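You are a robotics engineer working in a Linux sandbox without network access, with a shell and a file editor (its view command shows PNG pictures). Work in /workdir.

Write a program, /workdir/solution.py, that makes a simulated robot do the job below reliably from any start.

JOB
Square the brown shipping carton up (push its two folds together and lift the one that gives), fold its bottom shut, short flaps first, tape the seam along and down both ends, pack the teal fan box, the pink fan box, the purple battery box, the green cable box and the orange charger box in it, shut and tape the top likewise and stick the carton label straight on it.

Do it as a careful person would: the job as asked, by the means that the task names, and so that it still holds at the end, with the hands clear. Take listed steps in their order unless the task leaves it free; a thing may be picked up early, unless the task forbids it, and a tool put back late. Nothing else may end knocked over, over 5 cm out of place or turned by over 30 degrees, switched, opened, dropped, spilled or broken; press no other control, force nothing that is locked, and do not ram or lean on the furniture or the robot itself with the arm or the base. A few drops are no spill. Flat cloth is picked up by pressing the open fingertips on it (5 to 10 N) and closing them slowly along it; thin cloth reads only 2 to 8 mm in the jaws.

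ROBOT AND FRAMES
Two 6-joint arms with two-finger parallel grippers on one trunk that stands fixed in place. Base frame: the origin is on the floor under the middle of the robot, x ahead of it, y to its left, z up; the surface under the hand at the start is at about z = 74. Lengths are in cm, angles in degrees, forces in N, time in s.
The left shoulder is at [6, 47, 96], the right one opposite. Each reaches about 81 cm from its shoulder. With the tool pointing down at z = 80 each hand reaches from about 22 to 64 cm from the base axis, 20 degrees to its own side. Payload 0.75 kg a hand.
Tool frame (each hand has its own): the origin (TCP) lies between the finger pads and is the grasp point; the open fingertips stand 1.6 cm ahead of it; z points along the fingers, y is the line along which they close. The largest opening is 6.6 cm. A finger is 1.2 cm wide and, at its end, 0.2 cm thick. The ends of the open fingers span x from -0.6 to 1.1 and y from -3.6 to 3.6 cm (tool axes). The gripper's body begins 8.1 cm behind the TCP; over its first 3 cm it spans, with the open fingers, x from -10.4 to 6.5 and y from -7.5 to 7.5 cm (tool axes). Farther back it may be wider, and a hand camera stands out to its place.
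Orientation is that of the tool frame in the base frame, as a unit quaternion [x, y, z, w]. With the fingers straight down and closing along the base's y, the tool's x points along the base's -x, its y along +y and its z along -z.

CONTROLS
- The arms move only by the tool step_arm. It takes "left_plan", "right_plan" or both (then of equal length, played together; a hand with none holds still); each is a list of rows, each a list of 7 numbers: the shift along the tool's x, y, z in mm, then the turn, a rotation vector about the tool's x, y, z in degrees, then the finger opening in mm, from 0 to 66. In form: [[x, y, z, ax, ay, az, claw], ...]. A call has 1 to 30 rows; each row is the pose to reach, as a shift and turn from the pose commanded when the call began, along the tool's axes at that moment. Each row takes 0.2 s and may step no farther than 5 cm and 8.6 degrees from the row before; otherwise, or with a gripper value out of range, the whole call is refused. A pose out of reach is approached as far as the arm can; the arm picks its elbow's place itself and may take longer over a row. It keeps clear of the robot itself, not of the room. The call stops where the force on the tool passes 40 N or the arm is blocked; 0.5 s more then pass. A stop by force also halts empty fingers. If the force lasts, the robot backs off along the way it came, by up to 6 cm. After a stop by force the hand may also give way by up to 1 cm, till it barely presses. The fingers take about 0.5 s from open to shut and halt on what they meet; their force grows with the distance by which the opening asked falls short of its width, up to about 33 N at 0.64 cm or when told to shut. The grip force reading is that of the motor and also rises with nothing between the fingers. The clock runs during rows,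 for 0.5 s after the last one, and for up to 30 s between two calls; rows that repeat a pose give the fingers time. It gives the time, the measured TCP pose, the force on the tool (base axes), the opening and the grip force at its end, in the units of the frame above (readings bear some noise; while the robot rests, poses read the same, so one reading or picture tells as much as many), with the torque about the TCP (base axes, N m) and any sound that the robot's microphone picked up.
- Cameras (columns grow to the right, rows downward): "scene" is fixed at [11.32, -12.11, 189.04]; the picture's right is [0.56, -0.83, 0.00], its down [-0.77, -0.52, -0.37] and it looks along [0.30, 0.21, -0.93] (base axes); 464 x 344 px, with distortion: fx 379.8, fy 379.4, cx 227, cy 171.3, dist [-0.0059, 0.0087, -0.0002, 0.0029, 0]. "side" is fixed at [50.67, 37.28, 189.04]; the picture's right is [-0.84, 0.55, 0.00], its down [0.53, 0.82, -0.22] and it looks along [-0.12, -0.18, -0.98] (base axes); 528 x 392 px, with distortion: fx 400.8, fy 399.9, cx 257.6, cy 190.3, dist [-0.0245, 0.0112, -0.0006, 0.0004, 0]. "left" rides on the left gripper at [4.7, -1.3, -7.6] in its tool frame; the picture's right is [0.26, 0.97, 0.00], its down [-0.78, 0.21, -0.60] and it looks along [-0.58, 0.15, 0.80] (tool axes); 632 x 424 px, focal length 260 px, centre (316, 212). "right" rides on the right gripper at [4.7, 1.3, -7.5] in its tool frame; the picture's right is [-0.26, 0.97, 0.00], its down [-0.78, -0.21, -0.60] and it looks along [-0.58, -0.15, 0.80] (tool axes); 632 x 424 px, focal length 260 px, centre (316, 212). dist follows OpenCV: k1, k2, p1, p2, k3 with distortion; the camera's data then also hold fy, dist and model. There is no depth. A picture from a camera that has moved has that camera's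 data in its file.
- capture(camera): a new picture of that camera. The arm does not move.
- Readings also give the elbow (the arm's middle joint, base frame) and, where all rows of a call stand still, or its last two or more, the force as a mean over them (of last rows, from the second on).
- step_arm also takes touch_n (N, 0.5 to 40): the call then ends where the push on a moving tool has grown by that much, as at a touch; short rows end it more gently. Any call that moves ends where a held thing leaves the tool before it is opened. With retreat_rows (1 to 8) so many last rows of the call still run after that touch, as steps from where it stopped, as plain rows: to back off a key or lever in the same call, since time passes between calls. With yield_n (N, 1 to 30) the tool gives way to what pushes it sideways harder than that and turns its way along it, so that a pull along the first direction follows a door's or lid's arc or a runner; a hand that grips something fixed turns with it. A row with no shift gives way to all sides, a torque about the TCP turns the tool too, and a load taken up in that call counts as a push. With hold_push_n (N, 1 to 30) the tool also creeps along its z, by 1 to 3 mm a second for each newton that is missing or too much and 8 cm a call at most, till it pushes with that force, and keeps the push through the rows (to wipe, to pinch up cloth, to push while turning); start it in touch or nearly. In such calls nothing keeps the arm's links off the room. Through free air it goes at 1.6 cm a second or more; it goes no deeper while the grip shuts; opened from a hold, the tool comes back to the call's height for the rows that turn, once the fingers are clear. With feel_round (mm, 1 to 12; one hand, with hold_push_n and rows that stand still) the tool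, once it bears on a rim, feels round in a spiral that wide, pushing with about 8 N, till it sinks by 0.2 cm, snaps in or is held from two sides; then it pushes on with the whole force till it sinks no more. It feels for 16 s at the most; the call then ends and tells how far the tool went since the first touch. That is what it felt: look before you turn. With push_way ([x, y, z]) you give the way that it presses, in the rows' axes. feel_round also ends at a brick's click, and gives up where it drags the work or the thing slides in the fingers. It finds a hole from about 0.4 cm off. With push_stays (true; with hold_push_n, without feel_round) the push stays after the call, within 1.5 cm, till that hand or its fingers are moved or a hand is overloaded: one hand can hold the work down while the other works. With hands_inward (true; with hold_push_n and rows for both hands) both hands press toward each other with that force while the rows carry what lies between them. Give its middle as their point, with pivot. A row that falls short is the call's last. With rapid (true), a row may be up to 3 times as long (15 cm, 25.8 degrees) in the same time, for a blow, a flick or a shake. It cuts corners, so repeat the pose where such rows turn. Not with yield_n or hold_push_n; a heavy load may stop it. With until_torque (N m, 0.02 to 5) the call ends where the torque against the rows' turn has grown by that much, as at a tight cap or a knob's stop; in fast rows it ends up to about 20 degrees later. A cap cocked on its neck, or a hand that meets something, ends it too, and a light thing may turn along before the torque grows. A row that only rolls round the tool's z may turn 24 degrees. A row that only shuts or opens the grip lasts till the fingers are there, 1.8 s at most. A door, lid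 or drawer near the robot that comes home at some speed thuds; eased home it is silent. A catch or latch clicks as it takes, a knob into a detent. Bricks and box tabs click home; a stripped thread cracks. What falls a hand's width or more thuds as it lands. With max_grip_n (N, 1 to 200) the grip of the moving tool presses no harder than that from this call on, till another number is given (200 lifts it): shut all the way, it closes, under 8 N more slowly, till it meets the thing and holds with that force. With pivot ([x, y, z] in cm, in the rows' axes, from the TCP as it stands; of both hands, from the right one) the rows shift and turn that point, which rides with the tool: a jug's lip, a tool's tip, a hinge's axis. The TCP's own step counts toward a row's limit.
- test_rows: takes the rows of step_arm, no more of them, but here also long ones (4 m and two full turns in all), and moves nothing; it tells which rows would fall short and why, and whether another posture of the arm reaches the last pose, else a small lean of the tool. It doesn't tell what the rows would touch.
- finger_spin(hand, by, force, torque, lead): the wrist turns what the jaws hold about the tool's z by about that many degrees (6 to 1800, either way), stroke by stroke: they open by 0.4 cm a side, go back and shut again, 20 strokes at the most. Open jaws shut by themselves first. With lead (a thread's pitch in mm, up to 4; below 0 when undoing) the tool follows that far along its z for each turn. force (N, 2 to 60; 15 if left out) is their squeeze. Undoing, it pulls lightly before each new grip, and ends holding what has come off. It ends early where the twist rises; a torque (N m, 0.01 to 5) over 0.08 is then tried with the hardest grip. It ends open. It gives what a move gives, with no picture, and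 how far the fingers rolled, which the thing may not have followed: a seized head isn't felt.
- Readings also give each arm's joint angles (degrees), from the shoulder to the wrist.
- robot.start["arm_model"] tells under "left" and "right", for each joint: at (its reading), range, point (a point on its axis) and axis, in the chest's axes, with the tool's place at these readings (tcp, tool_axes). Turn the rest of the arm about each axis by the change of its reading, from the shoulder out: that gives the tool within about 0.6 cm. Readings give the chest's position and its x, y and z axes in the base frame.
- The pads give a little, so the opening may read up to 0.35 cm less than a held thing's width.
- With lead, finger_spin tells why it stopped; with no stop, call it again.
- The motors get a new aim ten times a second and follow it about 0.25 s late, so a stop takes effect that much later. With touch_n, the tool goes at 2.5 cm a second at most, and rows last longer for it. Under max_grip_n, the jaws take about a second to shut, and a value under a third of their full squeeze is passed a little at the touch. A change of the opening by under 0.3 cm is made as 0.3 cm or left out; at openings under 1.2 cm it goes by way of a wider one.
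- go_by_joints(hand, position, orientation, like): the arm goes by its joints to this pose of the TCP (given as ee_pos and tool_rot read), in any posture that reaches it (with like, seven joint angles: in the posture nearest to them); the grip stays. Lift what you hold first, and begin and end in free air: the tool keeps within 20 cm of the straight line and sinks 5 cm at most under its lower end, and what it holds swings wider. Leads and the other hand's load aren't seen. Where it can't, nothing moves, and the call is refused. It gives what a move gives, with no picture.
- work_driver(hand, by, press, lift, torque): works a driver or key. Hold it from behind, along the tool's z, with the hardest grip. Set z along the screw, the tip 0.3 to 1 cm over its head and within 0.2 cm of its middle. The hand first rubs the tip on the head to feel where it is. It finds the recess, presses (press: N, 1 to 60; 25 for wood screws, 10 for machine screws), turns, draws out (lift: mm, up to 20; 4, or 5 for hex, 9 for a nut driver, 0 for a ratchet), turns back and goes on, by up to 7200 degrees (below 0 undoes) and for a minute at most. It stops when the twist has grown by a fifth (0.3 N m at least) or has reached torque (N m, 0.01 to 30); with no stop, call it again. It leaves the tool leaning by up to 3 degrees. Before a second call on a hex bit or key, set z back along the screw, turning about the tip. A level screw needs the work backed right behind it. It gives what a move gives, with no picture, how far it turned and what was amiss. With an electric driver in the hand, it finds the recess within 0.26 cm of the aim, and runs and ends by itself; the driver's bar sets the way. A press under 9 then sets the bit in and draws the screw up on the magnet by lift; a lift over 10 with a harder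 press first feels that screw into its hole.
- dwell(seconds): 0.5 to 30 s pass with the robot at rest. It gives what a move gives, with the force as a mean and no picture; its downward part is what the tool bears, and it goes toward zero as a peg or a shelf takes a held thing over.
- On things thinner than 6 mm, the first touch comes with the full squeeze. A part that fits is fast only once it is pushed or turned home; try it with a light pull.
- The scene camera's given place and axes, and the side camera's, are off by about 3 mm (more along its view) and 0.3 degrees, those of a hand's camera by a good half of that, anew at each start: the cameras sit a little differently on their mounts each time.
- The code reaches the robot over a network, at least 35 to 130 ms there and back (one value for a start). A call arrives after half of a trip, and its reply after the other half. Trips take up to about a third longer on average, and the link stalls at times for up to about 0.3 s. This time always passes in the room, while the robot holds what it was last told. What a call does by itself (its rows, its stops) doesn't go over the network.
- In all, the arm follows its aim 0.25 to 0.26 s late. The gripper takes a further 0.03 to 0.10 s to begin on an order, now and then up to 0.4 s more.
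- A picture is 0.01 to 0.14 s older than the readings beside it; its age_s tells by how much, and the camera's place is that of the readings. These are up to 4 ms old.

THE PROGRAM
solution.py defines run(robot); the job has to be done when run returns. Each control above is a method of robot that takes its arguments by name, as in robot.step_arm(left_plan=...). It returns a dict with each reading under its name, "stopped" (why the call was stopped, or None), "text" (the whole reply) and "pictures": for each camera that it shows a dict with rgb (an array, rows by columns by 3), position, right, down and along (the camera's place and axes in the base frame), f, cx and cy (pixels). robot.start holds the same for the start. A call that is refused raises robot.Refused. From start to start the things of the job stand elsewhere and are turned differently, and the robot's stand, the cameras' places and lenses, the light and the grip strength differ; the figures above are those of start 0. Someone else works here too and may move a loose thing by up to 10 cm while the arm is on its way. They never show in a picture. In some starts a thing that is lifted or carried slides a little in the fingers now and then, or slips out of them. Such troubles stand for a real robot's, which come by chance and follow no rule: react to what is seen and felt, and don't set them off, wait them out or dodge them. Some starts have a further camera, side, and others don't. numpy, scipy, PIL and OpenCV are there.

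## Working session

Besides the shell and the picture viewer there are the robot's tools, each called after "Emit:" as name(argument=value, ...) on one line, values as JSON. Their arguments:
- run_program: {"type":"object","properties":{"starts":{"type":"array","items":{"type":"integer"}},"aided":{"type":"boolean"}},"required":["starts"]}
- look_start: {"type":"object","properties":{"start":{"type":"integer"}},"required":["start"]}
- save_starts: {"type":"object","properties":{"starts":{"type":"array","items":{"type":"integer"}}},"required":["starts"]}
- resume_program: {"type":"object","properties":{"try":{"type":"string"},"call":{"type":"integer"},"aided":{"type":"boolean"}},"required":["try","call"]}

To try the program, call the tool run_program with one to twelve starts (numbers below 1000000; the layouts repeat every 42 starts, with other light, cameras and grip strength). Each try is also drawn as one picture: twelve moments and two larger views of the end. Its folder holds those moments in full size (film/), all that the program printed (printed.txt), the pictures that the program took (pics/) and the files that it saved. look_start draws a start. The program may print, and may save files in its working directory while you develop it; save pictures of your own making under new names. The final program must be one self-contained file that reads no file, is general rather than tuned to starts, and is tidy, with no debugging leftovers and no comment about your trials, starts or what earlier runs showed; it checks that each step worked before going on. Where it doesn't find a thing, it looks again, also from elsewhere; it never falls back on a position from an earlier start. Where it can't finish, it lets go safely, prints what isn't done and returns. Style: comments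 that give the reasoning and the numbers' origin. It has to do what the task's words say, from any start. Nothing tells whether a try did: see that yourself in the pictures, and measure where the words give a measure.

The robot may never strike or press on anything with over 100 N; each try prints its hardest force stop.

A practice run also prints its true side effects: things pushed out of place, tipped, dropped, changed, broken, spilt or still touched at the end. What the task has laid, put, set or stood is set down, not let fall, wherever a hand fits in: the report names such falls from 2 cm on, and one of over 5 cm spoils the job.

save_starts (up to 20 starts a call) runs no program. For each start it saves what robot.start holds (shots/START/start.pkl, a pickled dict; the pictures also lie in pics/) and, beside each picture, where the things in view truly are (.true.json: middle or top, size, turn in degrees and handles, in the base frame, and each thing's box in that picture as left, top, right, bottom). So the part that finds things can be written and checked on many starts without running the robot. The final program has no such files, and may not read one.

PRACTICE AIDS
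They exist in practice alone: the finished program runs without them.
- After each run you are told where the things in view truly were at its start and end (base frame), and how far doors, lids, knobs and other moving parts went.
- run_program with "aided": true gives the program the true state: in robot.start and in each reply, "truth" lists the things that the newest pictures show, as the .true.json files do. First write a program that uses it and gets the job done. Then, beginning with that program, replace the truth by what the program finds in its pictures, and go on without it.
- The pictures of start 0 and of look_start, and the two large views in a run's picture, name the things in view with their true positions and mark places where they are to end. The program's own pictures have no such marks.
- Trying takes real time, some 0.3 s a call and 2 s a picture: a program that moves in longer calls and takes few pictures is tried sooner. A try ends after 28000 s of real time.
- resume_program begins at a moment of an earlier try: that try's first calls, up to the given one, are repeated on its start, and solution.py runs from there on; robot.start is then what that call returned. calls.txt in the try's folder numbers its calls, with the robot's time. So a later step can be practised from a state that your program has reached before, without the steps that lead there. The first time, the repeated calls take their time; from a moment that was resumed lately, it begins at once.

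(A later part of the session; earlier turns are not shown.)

View /workdir/tmp/sheet.png

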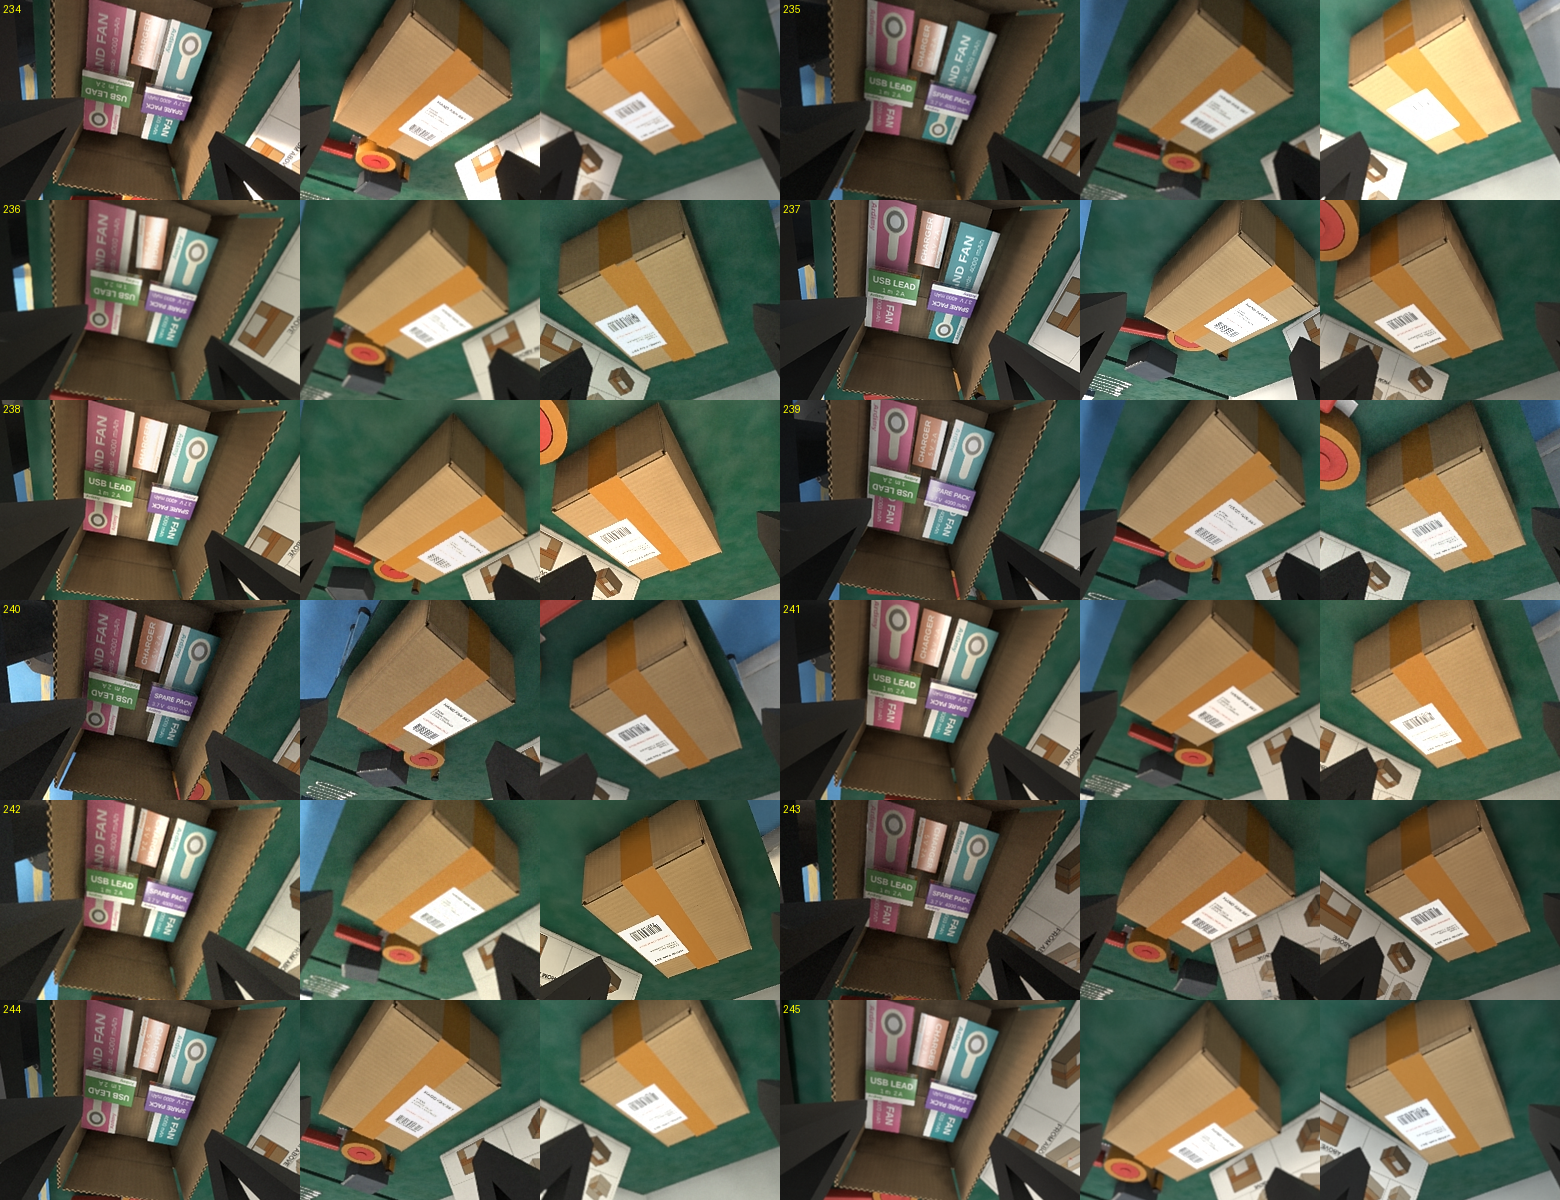

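View /workdir/tmp/sheet2.png

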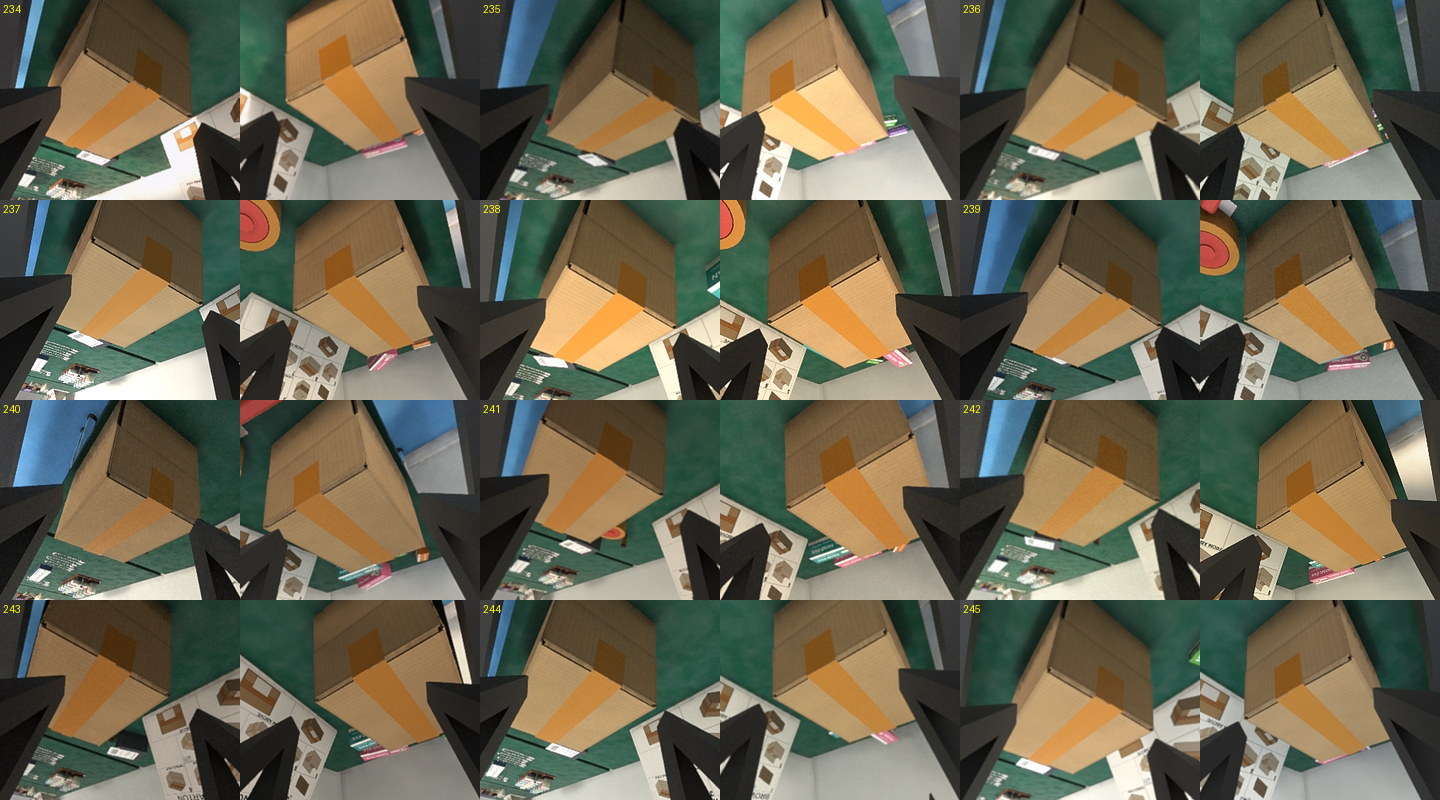

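View /workdir/runs/171_start234/film.png

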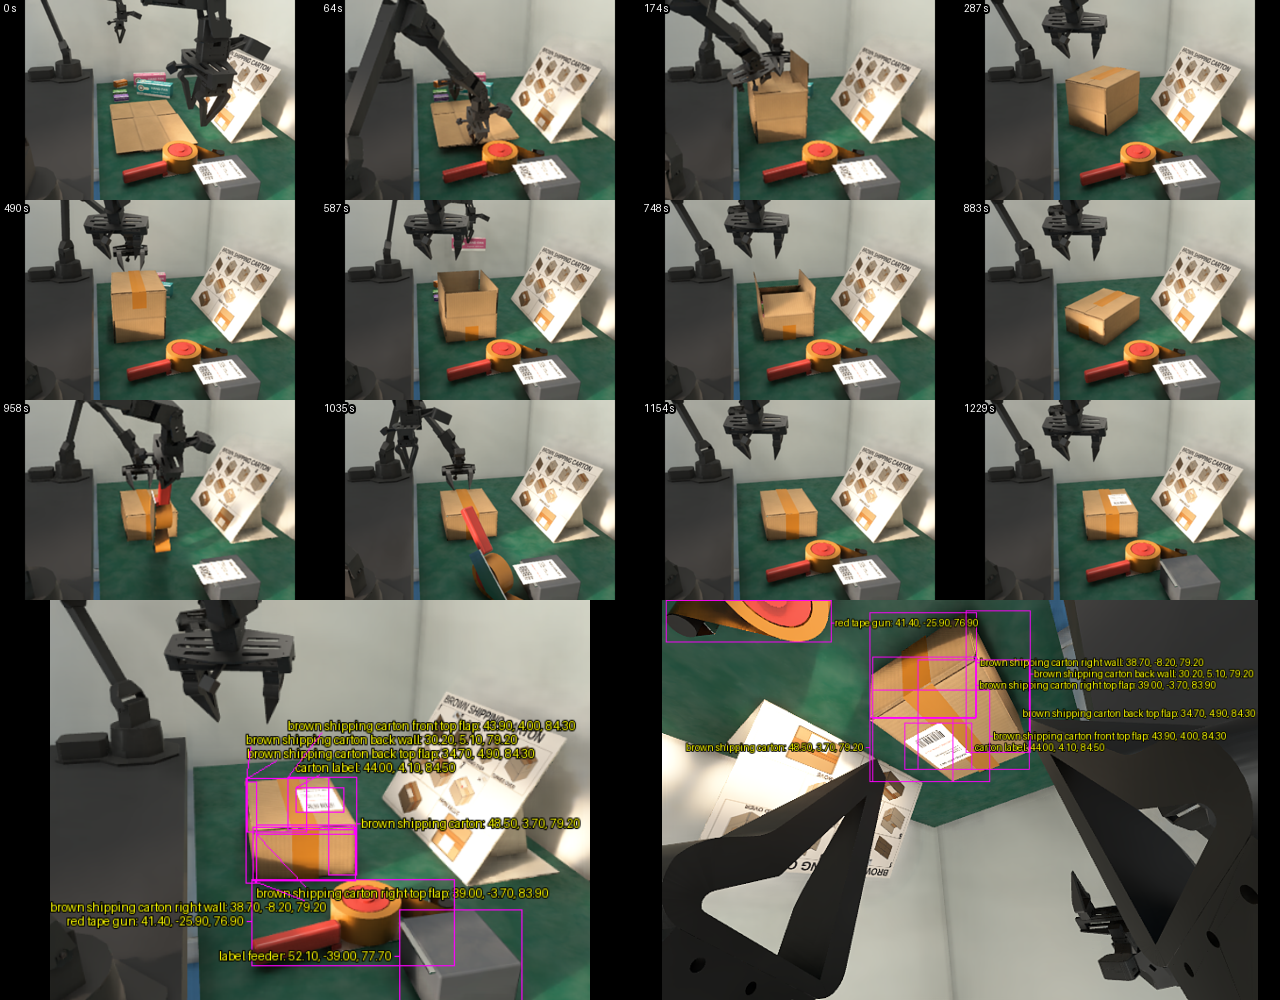

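```bash
cd /workdir && for d in runs/170_start* runs/171_start*; do echo "== $d: $(tr '\n' '|' < $d/printed.txt | cut -c1-700)"; done; ls runs/171_start234; grep -nE "open\(|pickle|import |truth|imwrite|\.save\(" solution.py
```

```text
== runs/170_start222: While packing the teal box, the fingers missed the teal box.|While packing the teal box, the fingers missed the teal box.|The carton is packed and labelled.|
== runs/170_start223: The carton is packed and labelled.|
== runs/170_start224: While packing the purple box, the arm was stopped: stopped in row 6 (left hand): the held thing left the tool; the commanded pose is now the measured one.|The carton is packed and labelled.|
== runs/170_start225: The carton is packed and labelled.|
== runs/170_start226: The carton is packed and labelled.|
== runs/170_start227: The carton is packed and labelled.|
== runs/170_start228: The carton is packed and labelled.|
== runs/170_start229: The carton is packed and labelled.|
== runs/170_start230: The carton is packed and labelled.|
== runs/170_start231: While taping, the arm was stopped: stopped in row 6 (right hand): the held thing left the tool; the commanded pose is now the measured one.|The carton is packed and labelled.|
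== runs/170_start232: While packing the purple box, the fingers missed the purple box.|The carton is packed and labelled.|
== runs/170_start233: The carton is packed and labelled.|
== runs/171_start234: While taping, the arm was stopped: stopped in row 5 (right hand): the held thing left the tool; the commanded pose is now the measured one.|While putting the tape gun back, the arm was stopped: stopped in row 3 (left hand): the force on the tool passed its limit at 43 N (the readings are from after the stop); the commanded pose is now the measured one.|While putting the tape gun back, the arm was stopped: stopped in row 2 (right hand): the held thing left the tool; the commanded pose is now the measured one.|While putting the tape gun back, the arm was stopped: stopped in row 9 (right hand): the force on the tool passed its limit at 64 N (the readings are from after the stop); the commanded 
== runs/171_start235: While taping, the arm was stopped: stopped in row 8 (right hand): the held thing left the tool; the commanded pose is now the measured one.|The carton is packed and labelled.|
== runs/171_start236: The carton is packed and labelled.|
== runs/171_start237: While packing the orange box, the fingers missed the orange box.|The carton is packed and labelled.|
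== runs/171_start238: The carton is packed and labelled.|
== runs/171_start239: The carton is packed and labelled.|
== runs/171_start240: The carton is packed and labelled.|
== runs/171_start241: The carton is packed and labelled.|
== runs/171_start242: The carton is packed and labelled.|
== runs/171_start243: While taping, the arm was stopped: stopped in row 8 (right hand): the held thing left the tool; the commanded pose is now the measured one.|The carton is packed and labelled.|
== runs/171_start244: The carton is packed and labelled.|
== runs/171_start245: The carton is packed and labelled.|
calls.txt
film
film.png
pics
printed.txt
solution.py
5:import itertools
6:from dataclasses import dataclass, field, replace
7:from functools import cached_property
9:import cv2
10:import numpy as np
11:from scipy.optimize import minimize
12:from scipy.spatial.transform import Rotation
```

```bash
cd /workdir && cat runs/171_start234/printed.txt
```

```text
While taping, the arm was stopped: stopped in row 5 (right hand): the held thing left the tool; the commanded pose is now the measured one.
While putting the tape gun back, the arm was stopped: stopped in row 3 (left hand): the force on the tool passed its limit at 43 N (the readings are from after the stop); the commanded pose is now the measured one.
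While putting the tape gun back, the arm was stopped: stopped in row 2 (right hand): the held thing left the tool; the commanded pose is now the measured one.
While putting the tape gun back, the arm was stopped: stopped in row 9 (right hand): the force on the tool passed its limit at 64 N (the readings are from after the stop); the commanded pose is now the measured one.
While putting the tape gun back, the arm was stopped: stopped in row 3 (right hand): the held thing left the tool; the commanded pose is now the measured one.
The carton is packed and labelled.
```

Emit:
run_program(starts=[246,247,248,249,250,251,252,253,254,255,256,257])

```text
start 246: the program ran to its end; ended at 914 s after 585 calls; force stops 0; side effects: none; picture: runs/172_start246/film.png
truly, at the start (base frame, cm): brown shipping carton middle [41.0, 15.1, 74.2], turned -86.0 degrees; teal fan box middle [43.0, 33.5, 77.3], turned 0.0 degrees; brown shipping carton inside top [36.5, 14.8, 83.3], turned -86.0 degrees; pink fan box middle [48.5, 43.8, 77.3], turned 163.0 degrees; purple battery box middle [28.1, 53.5, 75.2], turned 157.0 degrees; green cable box middle [26.0, 39.2, 75.2], turned -3.0 degrees; orange charger box middle [26.5, 46.4, 75.7], turned 1.0 degrees; carton label middle [44.5, -39.0, 81.5], turned -90.0 degrees; brown shipping carton back bottom flap middle [32.5, -3.5, 75.2], turned to 0.0 degrees (shut 90.0, open 0.0); brown shipping carton right bottom flap middle [33.1, -6.9, 74.5], turned to -0.0 degrees (shut 90.0, open 0.0); brown shipping carton back wall middle [42.1, -2.9, 75.2], turned to 178.0 degrees (shut 90.0, open 0.0); brown shipping carton front bottom flap middle [31.4, 14.5, 74.2], turned to 0.0 degrees (shut 90.0, open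 0.0); brown shipping carton left bottom flap middle [31.5, 18.0, 74.9], turned to 0.0 degrees (shut 90.0, open 0.0); brown shipping carton left wall middle [40.8, 18.6, 74.9], turned to 2.0 degrees (shut 90.0, open 0.0); brown shipping carton back top flap middle [51.7, -2.3, 75.2], turned to 0.0 degrees (shut 90.0, open 0.0); brown shipping carton right top flap middle [51.6, -5.8, 74.5], turned to -0.0 degrees (shut 90.0, open 0.0)
truly, at the end (base frame, cm): brown shipping carton middle [50.4, 1.9, 79.2], turned -99.0 degrees; carton label middle [46.1, 3.0, 84.5], turned -9.0 degrees; brown shipping carton right top flap middle [40.1, -4.6, 83.9], turned to 90.0 degrees (shut 90.0, open 0.0); brown shipping carton right wall middle [39.3, -9.1, 79.2], turned to 90.6 degrees (shut 90.0, open 0.0); brown shipping carton left top flap middle [42.5, 11.5, 83.9], turned to 90.0 degrees (shut 90.0, open 0.0); red tape gun middle [35.2, -25.9, 76.9], turned 12.0 degrees; brown shipping carton back top flap middle [36.8, 4.3, 84.3], turned to 90.3 degrees (shut 90.0, open 0.0); brown shipping carton left wall middle [43.3, 16.0, 79.2], turned to 90.6 degrees (shut 90.0, open 0.0); brown shipping carton front top flap middle [45.9, 2.6, 84.3], turned to 90.3 degrees (shut 90.0, open 0.0); brown shipping carton back wall middle [32.3, 5.0, 79.2], turned to 89.4 degrees (shut 90.0, open 0.0); label feeder middle [47.1, -39.0, 77.7], turned -90.0 degrees
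truly, parts that move: brown shipping carton back bottom flap turns from 90 (shut) to 0 (open) degrees: 0 at the start, -1.4 to 90.3 on the way, 90 at the end; brown shipping carton right bottom flap turns from 90 (shut) to 0 (open) degrees: -0 at the start, -2.1 to 111.3 on the way, 89.7 at the end; brown shipping carton back wall turns from 90 (shut) to 0 (open) degrees: 178 at the start, 45 to 178 on the way, 89.4 at the end; brown shipping carton front bottom flap turns from 90 (shut) to 0 (open) degrees: 0 at the start, 0 to 90.3 on the way, 90 at the end; brown shipping carton left bottom flap turns from 90 (shut) to 0 (open) degrees: 0 at the start, -0.7 to 109.5 on the way, 89.8 at the end; brown shipping carton left wall turns from 90 (shut) to 0 (open) degrees: 2 at the start, 2 to 135 on the way, 90.6 at the end; brown shipping carton back top flap turns from 90 (shut) to 0 (open) degrees: 0 at the start, -17.9 to 90.3 on the way, 90.3 at the end; brown shipping carton right top flap turns from 90 (shut) to 0 (open) degrees: -0 at the start, -1.2 to 105.9 on the way, 90 at the end
The carton is packed and labelled.

start 247: the program ran to its end; ended at 869 s after 560 calls; force stops 0; side effects: none; picture: runs/172_start247/film.png
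truly, at the start (base frame, cm): brown shipping carton middle [39.5, 12.3, 74.2], turned -87.0 degrees; teal fan box middle [59.6, 32.6, 77.3], turned 2.0 degrees; brown shipping carton inside top [35.1, 12.0, 83.3], turned -87.0 degrees; pink fan box middle [57.1, 50.5, 77.3], turned -143.0 degrees; purple battery box middle [41.7, 32.7, 75.2], turned 1.0 degrees; green cable box middle [36.1, 39.4, 75.2], turned -12.0 degrees; orange charger box middle [37.3, 47.8, 75.7], turned -18.0 degrees; carton label middle [52.4, -44.4, 81.5], turned -62.0 degrees; brown shipping carton back bottom flap middle [30.9, -6.2, 75.2], turned to 0.0 degrees (shut 90.0, open 0.0); brown shipping carton front bottom flap middle [29.9, 11.7, 74.2], turned to 0.0 degrees (shut 90.0, open 0.0); brown shipping carton right bottom flap middle [31.5, -9.7, 74.5], turned to -0.0 degrees (shut 90.0, open 0.0); brown shipping carton back wall middle [40.6, -5.7, 75.2], turned to 178.0 degrees (shut 90.0, open 0.0); brown shipping carton left bottom flap middle [30.1, 15.2, 74.9], turned to 0.0 degrees (shut 90.0, open 0.0); brown shipping carton right wall middle [40.8, -9.2, 74.5], turned to 2.0 degrees (shut 90.0, open 0.0); brown shipping carton left wall middle [39.3, 15.8, 74.9], turned to 2.0 degrees (shut 90.0, open 0.0); brown shipping carton back top flap middle [50.2, -5.1, 75.2], turned to 0.0 degrees (shut 90.0, open 0.0)
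truly, at the end (base frame, cm): brown shipping carton middle [50.5, 2.5, 79.2], turned -97.0 degrees; carton label middle [46.3, 3.2, 84.5], turned -7.0 degrees; brown shipping carton right top flap middle [40.6, -4.1, 83.9], turned to 90.0 degrees (shut 90.0, open 0.0); brown shipping carton left top flap middle [42.3, 12.1, 83.9], turned to 90.0 degrees (shut 90.0, open 0.0); brown shipping carton right wall middle [39.8, -8.6, 79.2], turned to 91.9 degrees (shut 90.0, open 0.0); brown shipping carton back top flap middle [36.9, 4.9, 84.3], turned to 90.0 degrees (shut 90.0, open 0.0); brown shipping carton left wall middle [43.1, 16.6, 79.2], turned to 91.9 degrees (shut 90.0, open 0.0); brown shipping carton front top flap middle [46.0, 3.1, 84.3], turned to 90.3 degrees (shut 90.0, open 0.0); brown shipping carton back wall middle [32.4, 5.5, 79.2], turned to 88.1 degrees (shut 90.0, open 0.0); red tape gun middle [48.8, -25.3, 76.9], turned 8.0 degrees
truly, parts that move: brown shipping carton back bottom flap turns from 90 (shut) to 0 (open) degrees: 0 at the start, -1.5 to 90.3 on the way, 90 at the end; brown shipping carton front bottom flap turns from 90 (shut) to 0 (open) degrees: 0 at the start, 0 to 90.3 on the way, 90 at the end; brown shipping carton right bottom flap turns from 90 (shut) to 0 (open) degrees: -0 at the start, -1.8 to 110.8 on the way, 89.8 at the end; brown shipping carton back wall turns from 90 (shut) to 0 (open) degrees: 178 at the start, 45 to 178 on the way, 88.1 at the end; brown shipping carton left bottom flap turns from 90 (shut) to 0 (open) degrees: 0 at the start, -2 to 109.6 on the way, 89.8 at the end; brown shipping carton right wall turns from 90 (shut) to 0 (open) degrees: 2 at the start, 2 to 135 on the way, 91.9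 at the end; brown shipping carton left wall turns from 90 (shut) to 0 (open) degrees: 2 at the start, 2 to 135 on the way, 91.9 at the end; brown shipping carton back top flap turns from 90 (shut) to 0 (open) degrees: 0 at the start, -18.2 to 90.3 on the way, 90 at the end
The carton is packed and labelled.

start 248: the program ran to its end; ended at 873 s after 562 calls; force stops 0; side effects: none; picture: runs/172_start248/film.png
truly, at the start (base frame, cm): brown shipping carton middle [44.0, 14.0, 74.2], turned -90.0 degrees; teal fan box middle [60.5, 31.4, 77.3], turned 9.0 degrees; brown shipping carton inside top [39.5, 14.0, 83.3], turned -90.0 degrees; pink fan box middle [54.0, 49.9, 77.3], turned -24.0 degrees; purple battery box middle [36.0, 32.2, 75.2], turned 0.0 degrees; green cable box middle [36.0, 39.2, 75.2], turned -3.0 degrees; orange charger box middle [32.7, 46.4, 75.7], turned -88.0 degrees; carton label middle [54.5, -39.0, 81.5], turned -90.0 degrees; brown shipping carton back bottom flap middle [34.4, -4.0, 75.2], turned to 0.0 degrees (shut 90.0, open 0.0); brown shipping carton right bottom flap middle [34.8, -7.5, 74.5], turned to -0.0 degrees (shut 90.0, open 0.0); brown shipping carton front bottom flap middle [34.4, 14.0, 74.2], turned to 0.0 degrees (shut 90.0, open 0.0); brown shipping carton left bottom flap middle [34.8, 17.5, 74.9], turned to 0.0 degrees (shut 90.0, open 0.0); brown shipping carton back wall middle [44.0, -4.0, 75.2], turned to 178.0 degrees (shut 90.0, open 0.0); brown shipping carton right wall middle [44.0, -7.5, 74.5], turned to 2.0 degrees (shut 90.0, open 0.0); brown shipping carton left wall middle [44.0, 17.5, 74.9], turned to 2.0 degrees (shut 90.0, open 0.0); brown shipping carton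 back top flap middle [53.6, -4.0, 75.2], turned to 0.0 degrees (shut 90.0, open 0.0)
truly, at the end (base frame, cm): brown shipping carton middle [48.5, 2.8, 79.2], turned -95.0 degrees; carton label middle [43.8, 3.6, 84.5], turned -5.0 degrees; brown shipping carton right top flap middle [38.8, -4.3, 83.9], turned to 90.0 degrees (shut 90.0, open 0.0); brown shipping carton left top flap middle [40.0, 11.9, 83.9], turned to 90.0 degrees (shut 90.0, open 0.0); brown shipping carton right wall middle [38.3, -8.8, 79.2], turned to 91.2 degrees (shut 90.0, open 0.0); brown shipping carton left wall middle [40.5, 16.4, 79.2], turned to 91.2 degrees (shut 90.0, open 0.0); brown shipping carton back top flap middle [34.8, 4.4, 84.3], turned to 90.3 degrees (shut 90.0, open 0.0); brown shipping carton front top flap middle [44.0, 3.2, 84.3], turned to 90.3 degrees (shut 90.0, open 0.0); red tape gun middle [45.1, -25.9, 76.9], turned 11.0 degrees; brown shipping carton back wall middle [30.2, 4.8, 79.2], turned to 88.8 degrees (shut 90.0, open 0.0); brown shipping carton back bottom flap middle [34.8, 4.4, 74.2], turned to 90.0 degrees (shut 90.0, open 0.0)
truly, parts that move: brown shipping carton back bottom flap turns from 90 (shut) to 0 (open) degrees: 0 at the start, -1 to 90.3 on the way, 90 at the end; brown shipping carton right bottom flap turns from 90 (shut) to 0 (open) degrees: -0 at the start, -1.8 to 110.8 on the way, 89.8 at the end; brown shipping carton front bottom flap turns from 90 (shut) to 0 (open) degrees: 0 at the start, 0 to 90.3 on the way, 90 at the end; brown shipping carton left bottom flap turns from 90 (shut) to 0 (open) degrees: 0 at the start, -1.5 to 110.2 on the way, 89.8 at the end; brown shipping carton back wall turns from 90 (shut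) to 0 (open) degrees: 178 at the start, 45 to 178 on the way, 88.8 at the end; brown shipping carton right wall turns from 90 (shut) to 0 (open) degrees: 2 at the start, 2 to 135 on the way, 91.2 at the end; brown shipping carton left wall turns from 90 (shut) to 0 (open) degrees: 2 at the start, 2 to 135 on the way, 91.2 at the end; brown shipping carton back top flap turns from 90 (shut) to 0 (open) degrees: 0 at the start, -17.7 to 90.3 on the way, 90.3 at the end
The carton is packed and labelled.

start 249: the program ran to its end; ended at 917 s after 580 calls; force stops 0; side effects: none; picture: runs/172_start249/film.png
truly, at the start (base frame, cm): brown shipping carton middle [30.8, 12.2, 74.2], turned -79.0 degrees; teal fan box middle [47.5, 32.4, 77.3], turned -171.0 degrees; brown shipping carton inside top [26.4, 11.4, 83.3], turned -79.0 degrees; pink fan box middle [48.0, 43.0, 77.3], turned 2.0 degrees; purple battery box middle [35.1, 54.5, 75.2], turned 20.0 degrees; green cable box middle [33.2, 36.1, 75.2], turned -80.0 degrees; orange charger box middle [45.2, 52.0, 75.7], turned -83.0 degrees; carton label middle [62.4, -36.9, 81.5], turned -122.0 degrees; brown shipping carton back wall middle [34.2, -5.5, 75.2], turned to 178.0 degrees (shut 90.0, open 0.0); brown shipping carton back bottom flap middle [24.7, -7.3, 75.2], turned to 0.0 degrees (shut 90.0, open 0.0); brown shipping carton front bottom flap middle [21.3, 10.4, 74.2], turned to 0.0 degrees (shut 90.0, open 0.0); brown shipping carton left wall middle [30.2, 15.6, 74.9], turned to 2.0 degrees (shut 90.0, open 0.0); brown shipping carton left bottom flap middle [21.1, 13.9, 74.9], turned to 0.0 degrees (shut 90.0, open 0.0); brown shipping carton back top flap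 middle [43.6, -3.7, 75.2], turned to 0.0 degrees (shut 90.0, open 0.0); brown shipping carton front top flap middle [40.3, 14.0, 74.2], turned to 0.0 degrees (shut 90.0, open 0.0); brown shipping carton left top flap middle [39.2, 17.4, 74.9], turned to 0.0 degrees (shut 90.0, open 0.0)
truly, at the end (base frame, cm): brown shipping carton middle [49.7, 2.9, 79.2], turned -98.0 degrees; carton label middle [44.8, 3.7, 84.5], turned -7.0 degrees; brown shipping carton right top flap middle [39.5, -4.0, 83.9], turned to 90.0 degrees (shut 90.0, open 0.0); brown shipping carton left top flap middle [41.6, 12.1, 83.9], turned to 90.0 degrees (shut 90.0, open 0.0); brown shipping carton right wall middle [38.9, -8.5, 79.2], turned to 89.8 degrees (shut 90.0, open 0.0); red tape gun middle [38.5, -25.3, 76.9], turned 5.0 degrees; brown shipping carton left wall middle [42.2, 16.6, 79.2], turned to 89.8 degrees (shut 90.0, open 0.0); brown shipping carton back top flap middle [36.0, 4.6, 84.3], turned to 90.3 degrees (shut 90.0, open 0.0); brown shipping carton back wall middle [31.5, 5.2, 79.2], turned to 90.2 degrees (shut 90.0, open 0.0); brown shipping carton front top flap middle [45.1, 3.5, 84.3], turned to 90.3 degrees (shut 90.0, open 0.0)
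truly, parts that move: brown shipping carton back wall turns from 90 (shut) to 0 (open) degrees: 178 at the start, 45 to 178 on the way, 90.2 at the end; brown shipping carton back bottom flap turns from 90 (shut) to 0 (open) degrees: 0 at the start, -1.1 to 90.3 on the way, 90 at the end; brown shipping carton front bottom flap turns from 90 (shut) to 0 (open) degrees: 0 at the start, 0 to 90.4 on the way, 90 at the end; brown shipping carton left wall turns from 90 (shut) to 0 (open) degrees: 2 at the start, 2 to 135 on the way, 89.8 at the end; brown shipping carton left bottom flap turns from 90 (shut) to 0 (open) degrees: 0 at the start, -1.3 to 109.7 on the way, 89.8 at the end; brown shipping carton back top flap turns from 90 (shut) to 0 (open) degrees: 0 at the start, -18.4 to 90.3 on the way, 90.3 at the end; brown shipping carton front top flap turns from 90 (shut) to 0 (open) degrees: 0 at the start, -19.5 to 90.3 on the way, 90.3 at the end; brown shipping carton left top flap turns from 90 (shut) to 0 (open) degrees: 0 at the start, 0 to 105.9 on the way, 90 at the end
The carton is packed and labelled.

start 250: the program ran to its end; ended at 893 s after 576 calls; force stops 0; side effects: none; picture: runs/172_start250/film.png
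truly, at the start (base frame, cm): brown shipping carton middle [39.0, 14.0, 74.2], turned -90.0 degrees; teal fan box middle [48.0, 33.5, 77.3], turned 0.0 degrees; brown shipping carton inside top [34.5, 14.0, 83.3], turned -90.0 degrees; pink fan box middle [56.0, 42.8, 77.3], turned 2.0 degrees; purple battery box middle [38.0, 54.6, 75.2], turned 156.0 degrees; green cable box middle [26.5, 41.7, 75.2], turned 138.0 degrees; orange charger box middle [48.5, 52.1, 75.7], turned 125.0 degrees; carton label middle [49.5, -39.0, 81.5], turned -90.0 degrees; brown shipping carton back bottom flap middle [29.4, -4.0, 75.2], turned to 0.0 degrees (shut 90.0, open 0.0); brown shipping carton front bottom flap middle [29.4, 14.0, 74.2], turned to 0.0 degrees (shut 90.0, open 0.0); brown shipping carton right bottom flap middle [29.8, -7.5, 74.5], turned to -0.0 degrees (shut 90.0, open 0.0); brown shipping carton back wall middle [39.0, -4.0, 75.2], turned to 178.0 degrees (shut 90.0, open 0.0); brown shipping carton left bottom flap middle [29.8, 17.5, 74.9], turned to 0.0 degrees (shut 90.0, open 0.0); brown shipping carton right wall middle [39.0, -7.5, 74.5], turned to 2.0 degrees (shut 90.0, open 0.0); brown shipping carton left wall middle [39.0, 17.5, 74.9], turned to 2.0 degrees (shut 90.0, open 0.0); brown shipping carton back top flap middle [48.6, -4.0, 75.2], turned to 0.0 degrees (shut 90.0, open 0.0)
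truly, at the end (base frame, cm): brown shipping carton middle [55.0, 1.0, 79.2], turned -97.0 degrees; carton label middle [50.4, 1.7, 84.5], turned -7.0 degrees; brown shipping carton right top flap middle [45.0, -5.9, 83.9], turned to 90.0 degrees (shut 90.0, open 0.0); brown shipping carton right wall middle [44.3, -10.4, 79.2], turned to 90.5 degrees (shut 90.0, open 0.0); red tape gun middle [40.6, -25.7, 76.9], turned 11.0 degrees; brown shipping carton left top flap middle [46.8, 10.3, 83.9], turned to 90.0 degrees (shut 90.0, open 0.0); brown shipping carton back top flap middle [41.3, 2.8, 84.3], turned to 90.3 degrees (shut 90.0, open 0.0); brown shipping carton left wall middle [47.4, 14.8, 79.2], turned to 90.5 degrees (shut 90.0, open 0.0); brown shipping carton back wall middle [36.8, 3.4, 79.2], turned to 89.5 degrees (shut 90.0, open 0.0); brown shipping carton front top flap middle [50.4, 1.5, 84.3], turned to 90.3 degrees (shut 90.0, open 0.0); label feeder middle [52.1, -39.0, 77.7], turned -90.0 degrees
truly, parts that move: brown shipping carton back bottom flap turns from 90 (shut) to 0 (open) degrees: 0 at the start, -1.5 to 90.3 on the way, 90 at the end; brown shipping carton front bottom flap turns from 90 (shut) to 0 (open) degrees: 0 at the start, 0 to 90.3 on the way, 90 at the end; brown shipping carton right bottom flap turns from 90 (shut) to 0 (open) degrees: -0 at the start, -0.2 to 110.3 on the way, 89.7 at the end; brown shipping carton back wall turns from 90 (shut) to 0 (open) degrees: 178 at the start, 45 to 178 on the way, 89.5 at the end; brown shipping carton left bottom flap turns from 90 (shut) to 0 (open) degrees: 0 at the start, -1 to 110.3 on the way, 89.8 at the end; brown shipping carton right wall turns from 90 (shut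) to 0 (open) degrees: 2 at the start, 2 to 135 on the way, 90.5 at the end; brown shipping carton left wall turns from 90 (shut) to 0 (open) degrees: 2 at the start, 2 to 135 on the way, 90.5 at the end; brown shipping carton back top flap turns from 90 (shut) to 0 (open) degrees: 0 at the start, -18.4 to 90.3 on the way, 90.3 at the end
The carton is packed and labelled.

start 251: the program ran to its end; ended at 987 s after 611 calls; force stops 0; side effects: none; picture: runs/172_start251/film.png
truly, at the start (base frame, cm): brown shipping carton middle [49.0, 14.0, 74.2], turned -90.0 degrees; teal fan box middle [58.0, 33.5, 77.3], turned 0.0 degrees; brown shipping carton inside top [44.5, 14.0, 83.3], turned -90.0 degrees; pink fan box middle [55.6, 45.3, 77.3], turned 18.0 degrees; purple battery box middle [40.6, 35.8, 75.2], turned -106.0 degrees; green cable box middle [40.4, 55.6, 75.2], turned -124.0 degrees; orange charger box middle [39.0, 47.1, 75.7], turned -1.0 degrees; carton label middle [59.5, -39.0, 81.5], turned -90.0 degrees; brown shipping carton back bottom flap middle [39.4, -4.0, 75.2], turned to 0.0 degrees (shut 90.0, open 0.0); brown shipping carton right bottom flap middle [39.8, -7.5, 74.5], turned to -0.0 degrees (shut 90.0, open 0.0); brown shipping carton front bottom flap middle [39.4, 14.0, 74.2], turned to 0.0 degrees (shut 90.0, open 0.0); brown shipping carton left bottom flap middle [39.8, 17.5, 74.9], turned to 0.0 degrees (shut 90.0, open 0.0); brown shipping carton back wall middle [49.0, -4.0, 75.2], turned to 178.0 degrees (shut 90.0, open 0.0); brown shipping carton right wall middle [49.0, -7.5, 74.5], turned to 2.0 degrees (shut 90.0, open 0.0); brown shipping carton left wall middle [49.0, 17.5, 74.9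], turned to 2.0 degrees (shut 90.0, open 0.0); brown shipping carton back top flap middle [58.6, -4.0, 75.2], turned to 0.0 degrees (shut 90.0, open 0.0)
truly, at the end (base frame, cm): brown shipping carton middle [50.9, 2.6, 79.2], turned -99.0 degrees; carton label middle [46.4, 3.4, 84.5], turned -9.0 degrees; brown shipping carton right top flap middle [40.5, -4.2, 83.9], turned to 90.0 degrees (shut 90.0, open 0.0); brown shipping carton left top flap middle [43.2, 11.8, 83.9], turned to 90.0 degrees (shut 90.0, open 0.0); brown shipping carton right wall middle [39.9, -8.7, 79.2], turned to 88.7 degrees (shut 90.0, open 0.0); brown shipping carton back top flap middle [37.3, 4.3, 84.3], turned to 90.2 degrees (shut 90.0, open 0.0); brown shipping carton left wall middle [43.8, 16.3, 79.2], turned to 88.7 degrees (shut 90.0, open 0.0); brown shipping carton back wall middle [32.7, 5.0, 79.2], turned to 91.3 degrees (shut 90.0, open 0.0); brown shipping carton front top flap middle [46.4, 3.3, 84.3], turned to 90.3 degrees (shut 90.0, open 0.0); red tape gun middle [50.6, -25.9, 76.9], turned 11.0 degrees
truly, parts that move: brown shipping carton back bottom flap turns from 90 (shut) to 0 (open) degrees: 0 at the start, -0.2 to 90.3 on the way, 90 at the end; brown shipping carton right bottom flap turns from 90 (shut) to 0 (open) degrees: -0 at the start, -0.3 to 111.3 on the way, 89.8 at the end; brown shipping carton front bottom flap turns from 90 (shut) to 0 (open) degrees: 0 at the start, 0 to 90.6 on the way, 90 at the end; brown shipping carton left bottom flap turns from 90 (shut) to 0 (open) degrees: 0 at the start, -1.3 to 109.8 on the way, 89.8 at the end; brown shipping carton back wall turns from 90 (shut) to 0 (open) degrees: 178 at the start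, 45 to 178 on the way, 91.3 at the end; brown shipping carton right wall turns from 90 (shut) to 0 (open) degrees: 2 at the start, 2 to 135 on the way, 88.7 at the end; brown shipping carton left wall turns from 90 (shut) to 0 (open) degrees: 2 at the start, 2 to 135 on the way, 88.7 at the end; brown shipping carton back top flap turns from 90 (shut) to 0 (open) degrees: 0 at the start, -20.2 to 90.3 on the way, 90.2 at the end
While packing the teal box, the fingers missed the teal box.
The carton is packed and labelled.

start 252: the program ran to its end; ended at 219 s after 123 calls; force stops 1, the hardest at 48 N; side effects: none; picture: runs/172_start252/film.png
truly, at the start (base frame, cm): teal fan box middle [38.7, 37.8, 77.3], turned -7.0 degrees; brown shipping carton inside top [36.4, 18.0, 83.3], turned -93.0 degrees; pink fan box middle [48.0, 48.9, 77.3], turned 175.0 degrees; purple battery box middle [23.4, 54.9, 75.2], turned -101.0 degrees; green cable box middle [45.4, 59.1, 75.2], turned 5.0 degrees; orange charger box middle [31.3, 58.6, 75.7], turned -82.0 degrees; carton label middle [45.5, -39.3, 81.5], turned -68.0 degrees; brown shipping carton back bottom flap middle [30.4, 0.3, 75.2], turned to 0.0 degrees (shut 90.0, open 0.0); brown shipping carton back wall middle [40.0, -0.2, 75.2], turned to 178.0 degrees (shut 90.0, open 0.0); brown shipping carton front bottom flap middle [31.3, 18.2, 74.2], turned to 0.0 degrees (shut 90.0, open 0.0); brown shipping carton left bottom flap middle [31.8, 21.7, 74.9], turned to 0.0 degrees (shut 90.0, open 0.0); brown shipping carton back top flap middle [49.6, -0.7, 75.2], turned to 0.0 degrees (shut 90.0, open 0.0); brown shipping carton left wall middle [41.1, 21.3, 74.9], turned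 to 2.0 degrees (shut 90.0, open 0.0); red tape gun middle [39.1, -21.9, 76.9], turned 2.0 degrees; brown shipping carton front top flap middle [50.5, 17.3, 74.2], turned to 0.0 degrees (shut 90.0, open 0.0); brown shipping carton left top flap middle [50.3, 20.8, 74.9], turned to 0.0 degrees (shut 90.0, open 0.0)
truly, at the end (base frame, cm): brown shipping carton middle [43.7, 2.3, 74.2], turned -88.0 degrees; teal fan box middle [40.7, 33.7, 77.3], turned -10.0 degrees; pink fan box middle [48.0, 48.9, 77.3], turned 175.0 degrees; purple battery box middle [23.4, 54.9, 75.2], turned -101.0 degrees; green cable box middle [45.4, 59.1, 75.2], turned 5.0 degrees; orange charger box middle [31.3, 58.6, 75.7], turned -82.0 degrees; carton label middle [45.5, -39.3, 81.5], turned -68.0 degrees; brown shipping carton back bottom flap middle [34.2, -0.6, 92.4], turned to -1.0 degrees (shut 90.0, open 0.0); brown shipping carton right bottom flap middle [34.9, -12.0, 83.2], turned to -0.2 degrees (shut 90.0, open 0.0); brown shipping carton back wall middle [43.8, -0.4, 92.4], turned to 98.5 degrees (shut 90.0, open 0.0); brown shipping carton left bottom flap middle [34.2, 13.4, 83.3], turned to 0.0 degrees (shut 90.0, open 0.0); brown shipping carton right wall middle [44.1, -11.7, 83.2], turned to 81.5 degrees (shut 90.0, open 0.0); brown shipping carton left wall middle [43.4, 13.6, 83.3], turned to 81.5 degrees (shut 90.0, open 0.0); red tape gun middle [39.0, -22.6, 76.9], turned 3.0 degrees; brown shipping carton back top flap middle [53.4, -0.1, 92.3], turned to 0.1 degrees (shut 90.0, open 0.0); brown shipping carton right top flap middle [53.4, -11.5, 83.2], turned to -0.1 degrees (shut 90.0, open 0.0)
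truly, parts that move: brown shipping carton back bottom flap turns from 90 (shut) to 0 (open) degrees: 0 at the start, -1 to 0.2 on the way, -1 at the end; brown shipping carton back wall turns from 90 (shut) to 0 (open) degrees: 178 at the start, 47.5 to 178 on the way, 98.5 at the end; brown shipping carton front bottom flap turns from 90 (shut) to 0 (open) degrees: 0 at the start, 0 to 0.2 on the way, 0.2 at the end; brown shipping carton left bottom flap turns from 90 (shut) to 0 (open) degrees: 0 at the start, 0 to 0 on the way, 0 at the end; brown shipping carton back top flap turns from 90 (shut) to 0 (open) degrees: 0 at the start, 0 to 0.1 on the way, 0.1 at the end; brown shipping carton left wall turns from 90 (shut) to 0 (open) degrees: 2 at the start, 2 to 132.5 on the way, 81.5 at the end; brown shipping carton front top flap turns from 90 (shut) to 0 (open) degrees: 0 at the start, 0 to 0.2 on the way, 0.2 at the end; brown shipping carton left top flap turns from 90 (shut) to 0 (open) degrees: 0 at the start, 0 to 0 on the way, 0 at the end
While squaring the carton, the arm was stopped: stopped in row 24 (left hand): the force on the tool passed its limit at 48 N (the readings are from after the stop); the commanded pose is now the measured one.
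While standing it bottom up, the fingers missed the carton's flaps.
While standing it bottom up, the fingers missed the carton's flaps.
While standing it bottom up, the fingers missed the carton's flaps.
Not done: standing it bottom up; folding the bottom shut; taping the bottom to one end; turning the carton round; taping the bottom to the other end; turning it upright; packing the teal box; packing the pink box; making room between the fans; packing the purple box; packing the green box; packing the orange box; folding the top shut; taping the top to one end; turning the carton round; taping the top to the other end; sticking the label on.

start 253: the program ran to its end; ended at 911 s after 591 calls; force stops 0; side effects: none; picture: runs/172_start253/film.png
truly, at the start (base frame, cm): brown shipping carton middle [45.2, 9.5, 74.2], turned -95.0 degrees; teal fan box middle [56.1, 36.1, 77.3], turned 0.0 degrees; brown shipping carton inside top [40.7, 9.9, 83.3], turned -95.0 degrees; pink fan box middle [59.6, 50.6, 77.3], turned -125.0 degrees; purple battery box middle [40.8, 29.5, 75.2], turned 27.0 degrees; green cable box middle [45.7, 55.6, 75.2], turned -7.0 degrees; orange charger box middle [36.3, 45.0, 75.7], turned 172.0 degrees; carton label middle [57.8, -40.9, 81.5], turned -90.0 degrees; brown shipping carton back bottom flap middle [33.9, -7.5, 75.2], turned to 0.0 degrees (shut 90.0, open 0.0); brown shipping carton front bottom flap middle [35.6, 10.4, 74.2], turned to 0.0 degrees (shut 90.0, open 0.0); brown shipping carton right bottom flap middle [34.0, -11.1, 74.5], turned to -0.0 degrees (shut 90.0, open 0.0); brown shipping carton left bottom flap middle [36.3, 13.8, 74.9], turned to 0.0 degrees (shut 90.0, open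 0.0); brown shipping carton back wall middle [43.5, -8.4, 75.2], turned to 178.0 degrees (shut 90.0, open 0.0); brown shipping carton right wall middle [43.2, -11.9, 74.5], turned to 2.0 degrees (shut 90.0, open 0.0); brown shipping carton left wall middle [45.5, 13.0, 74.9], turned to 2.0 degrees (shut 90.0, open 0.0); brown shipping carton back top flap middle [53.1, -9.3, 75.2], turned to 0.0 degrees (shut 90.0, open 0.0)
truly, at the end (base frame, cm): brown shipping carton middle [50.9, 1.3, 79.2], turned -100.0 degrees; carton label middle [46.1, 2.7, 84.5], turned -10.0 degrees; brown shipping carton right top flap middle [40.4, -5.1, 83.9], turned to 90.0 degrees (shut 90.0, open 0.0); brown shipping carton right wall middle [39.6, -9.6, 79.2], turned to 89.9 degrees (shut 90.0, open 0.0); brown shipping carton left top flap middle [43.3, 10.9, 83.9], turned to 90.0 degrees (shut 90.0, open 0.0); brown shipping carton back top flap middle [37.3, 3.7, 84.3], turned to 90.3 degrees (shut 90.0, open 0.0); brown shipping carton left wall middle [44.1, 15.4, 79.2], turned to 89.9 degrees (shut 90.0, open 0.0); brown shipping carton front top flap middle [46.4, 2.1, 84.3], turned to 90.3 degrees (shut 90.0, open 0.0); brown shipping carton back wall middle [32.8, 4.6, 79.2], turned to 90.1 degrees (shut 90.0, open 0.0); brown shipping carton back bottom flap middle [37.3, 3.7, 74.2], turned to 90.0 degrees (shut 90.0, open 0.0); brown shipping carton front bottom flap middle [46.4, 2.1, 74.2], turned to 90.0 degrees (shut 90.0, open 0.0)
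truly, parts that move: brown shipping carton back bottom flap turns from 90 (shut) to 0 (open) degrees: 0 at the start, 0 to 90.3 on the way, 90 at the end; brown shipping carton front bottom flap turns from 90 (shut) to 0 (open) degrees: 0 at the start, 0 to 90.3 on the way, 90 at the end; brown shipping carton right bottom flap turns from 90 (shut) to 0 (open) degrees: -0 at the start, -0.6 to 110.8 on the way, 89.8 at the end; brown shipping carton left bottom flap turns from 90 (shut) to 0 (open) degrees: 0 at the start, -1.2 to 109.8 on the way, 89.8 at the end; brown shipping carton back wall turns from 90 (shut) to 0 (open) degrees: 178 at the start, 45 to 178 on the way, 90.1 at the end; brown shipping carton right wall turns from 90 (shut) to 0 (open) degrees: 2 at the start, 2 to 135 on the way, 89.9 at the end; brown shipping carton left wall turns from 90 (shut) to 0 (open) degrees: 2 at the start, 2 to 135 on the way, 89.9 at the end; brown shipping carton back top flap turns from 90 (shut) to 0 (open) degrees: 0 at the start, -18.7 to 90.3 on the way, 90.3 at the end
The carton is packed and labelled.

start 254: the program ran to its end; ended at 930 s after 576 calls; force stops 0; side effects: none; picture: runs/172_start254/film.png
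truly, at the start (base frame, cm): brown shipping carton middle [39.0, 14.0, 74.2], turned -90.0 degrees; teal fan box middle [48.0, 33.5, 77.3], turned 0.0 degrees; brown shipping carton inside top [34.5, 14.0, 83.3], turned -90.0 degrees; pink fan box middle [48.0, 43.0, 77.3], turned 2.0 degrees; purple battery box middle [31.0, 32.2, 75.2], turned 0.0 degrees; green cable box middle [31.0, 39.2, 75.2], turned -3.0 degrees; orange charger box middle [42.7, 51.8, 75.7], turned -175.0 degrees; carton label middle [49.5, -39.0, 81.5], turned -90.0 degrees; brown shipping carton back wall middle [39.0, -4.0, 75.2], turned to 178.0 degrees (shut 90.0, open 0.0); brown shipping carton back bottom flap middle [29.4, -4.0, 75.2], turned to 0.0 degrees (shut 90.0, open 0.0); brown shipping carton right wall middle [39.0, -7.5, 74.5], turned to 2.0 degrees (shut 90.0, open 0.0); brown shipping carton right bottom flap middle [29.8, -7.5, 74.5], turned to -0.0 degrees (shut 90.0, open 0.0); brown shipping carton back top flap middle [48.6, -4.0, 75.2], turned to 0.0 degrees (shut 90.0, open 0.0); brown shipping carton front bottom flap middle [29.4, 14.0, 74.2], turned to 0.0 degrees (shut 90.0, open 0.0); brown shipping carton left wall middle [39.0, 17.5, 74.9], turned to 2.0 degrees (shut 90.0, open 0.0); brown shipping carton left bottom flap middle [29.8, 17.5, 74.9], turned to 0.0 degrees (shut 90.0, open 0.0)
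truly, at the end (base frame, cm): brown shipping carton middle [50.0, 1.7, 79.2], turned -99.0 degrees; carton label middle [45.7, 2.5, 84.5], turned -10.0 degrees; brown shipping carton right top flap middle [39.6, -4.7, 83.9], turned to 90.0 degrees (shut 90.0, open 0.0); brown shipping carton right wall middle [38.8, -9.2, 79.2], turned to 90.5 degrees (shut 90.0, open 0.0); brown shipping carton left top flap middle [42.2, 11.3, 83.9], turned to 90.0 degrees (shut 90.0, open 0.0); brown shipping carton back top flap middle [36.4, 4.1, 84.3], turned to 90.2 degrees (shut 90.0, open 0.0); brown shipping carton left wall middle [43.0, 15.8, 79.2], turned to 90.5 degrees (shut 90.0, open 0.0); red tape gun middle [40.4, -26.1, 76.9], turned 9.0 degrees; brown shipping carton front top flap middle [45.5, 2.4, 84.3], turned to 90.3 degrees (shut 90.0, open 0.0); brown shipping carton back wall middle [31.9, 4.9, 79.2], turned to 89.5 degrees (shut 90.0, open 0.0); label feeder middle [52.1, -39.0, 77.7], turned -90.0 degrees
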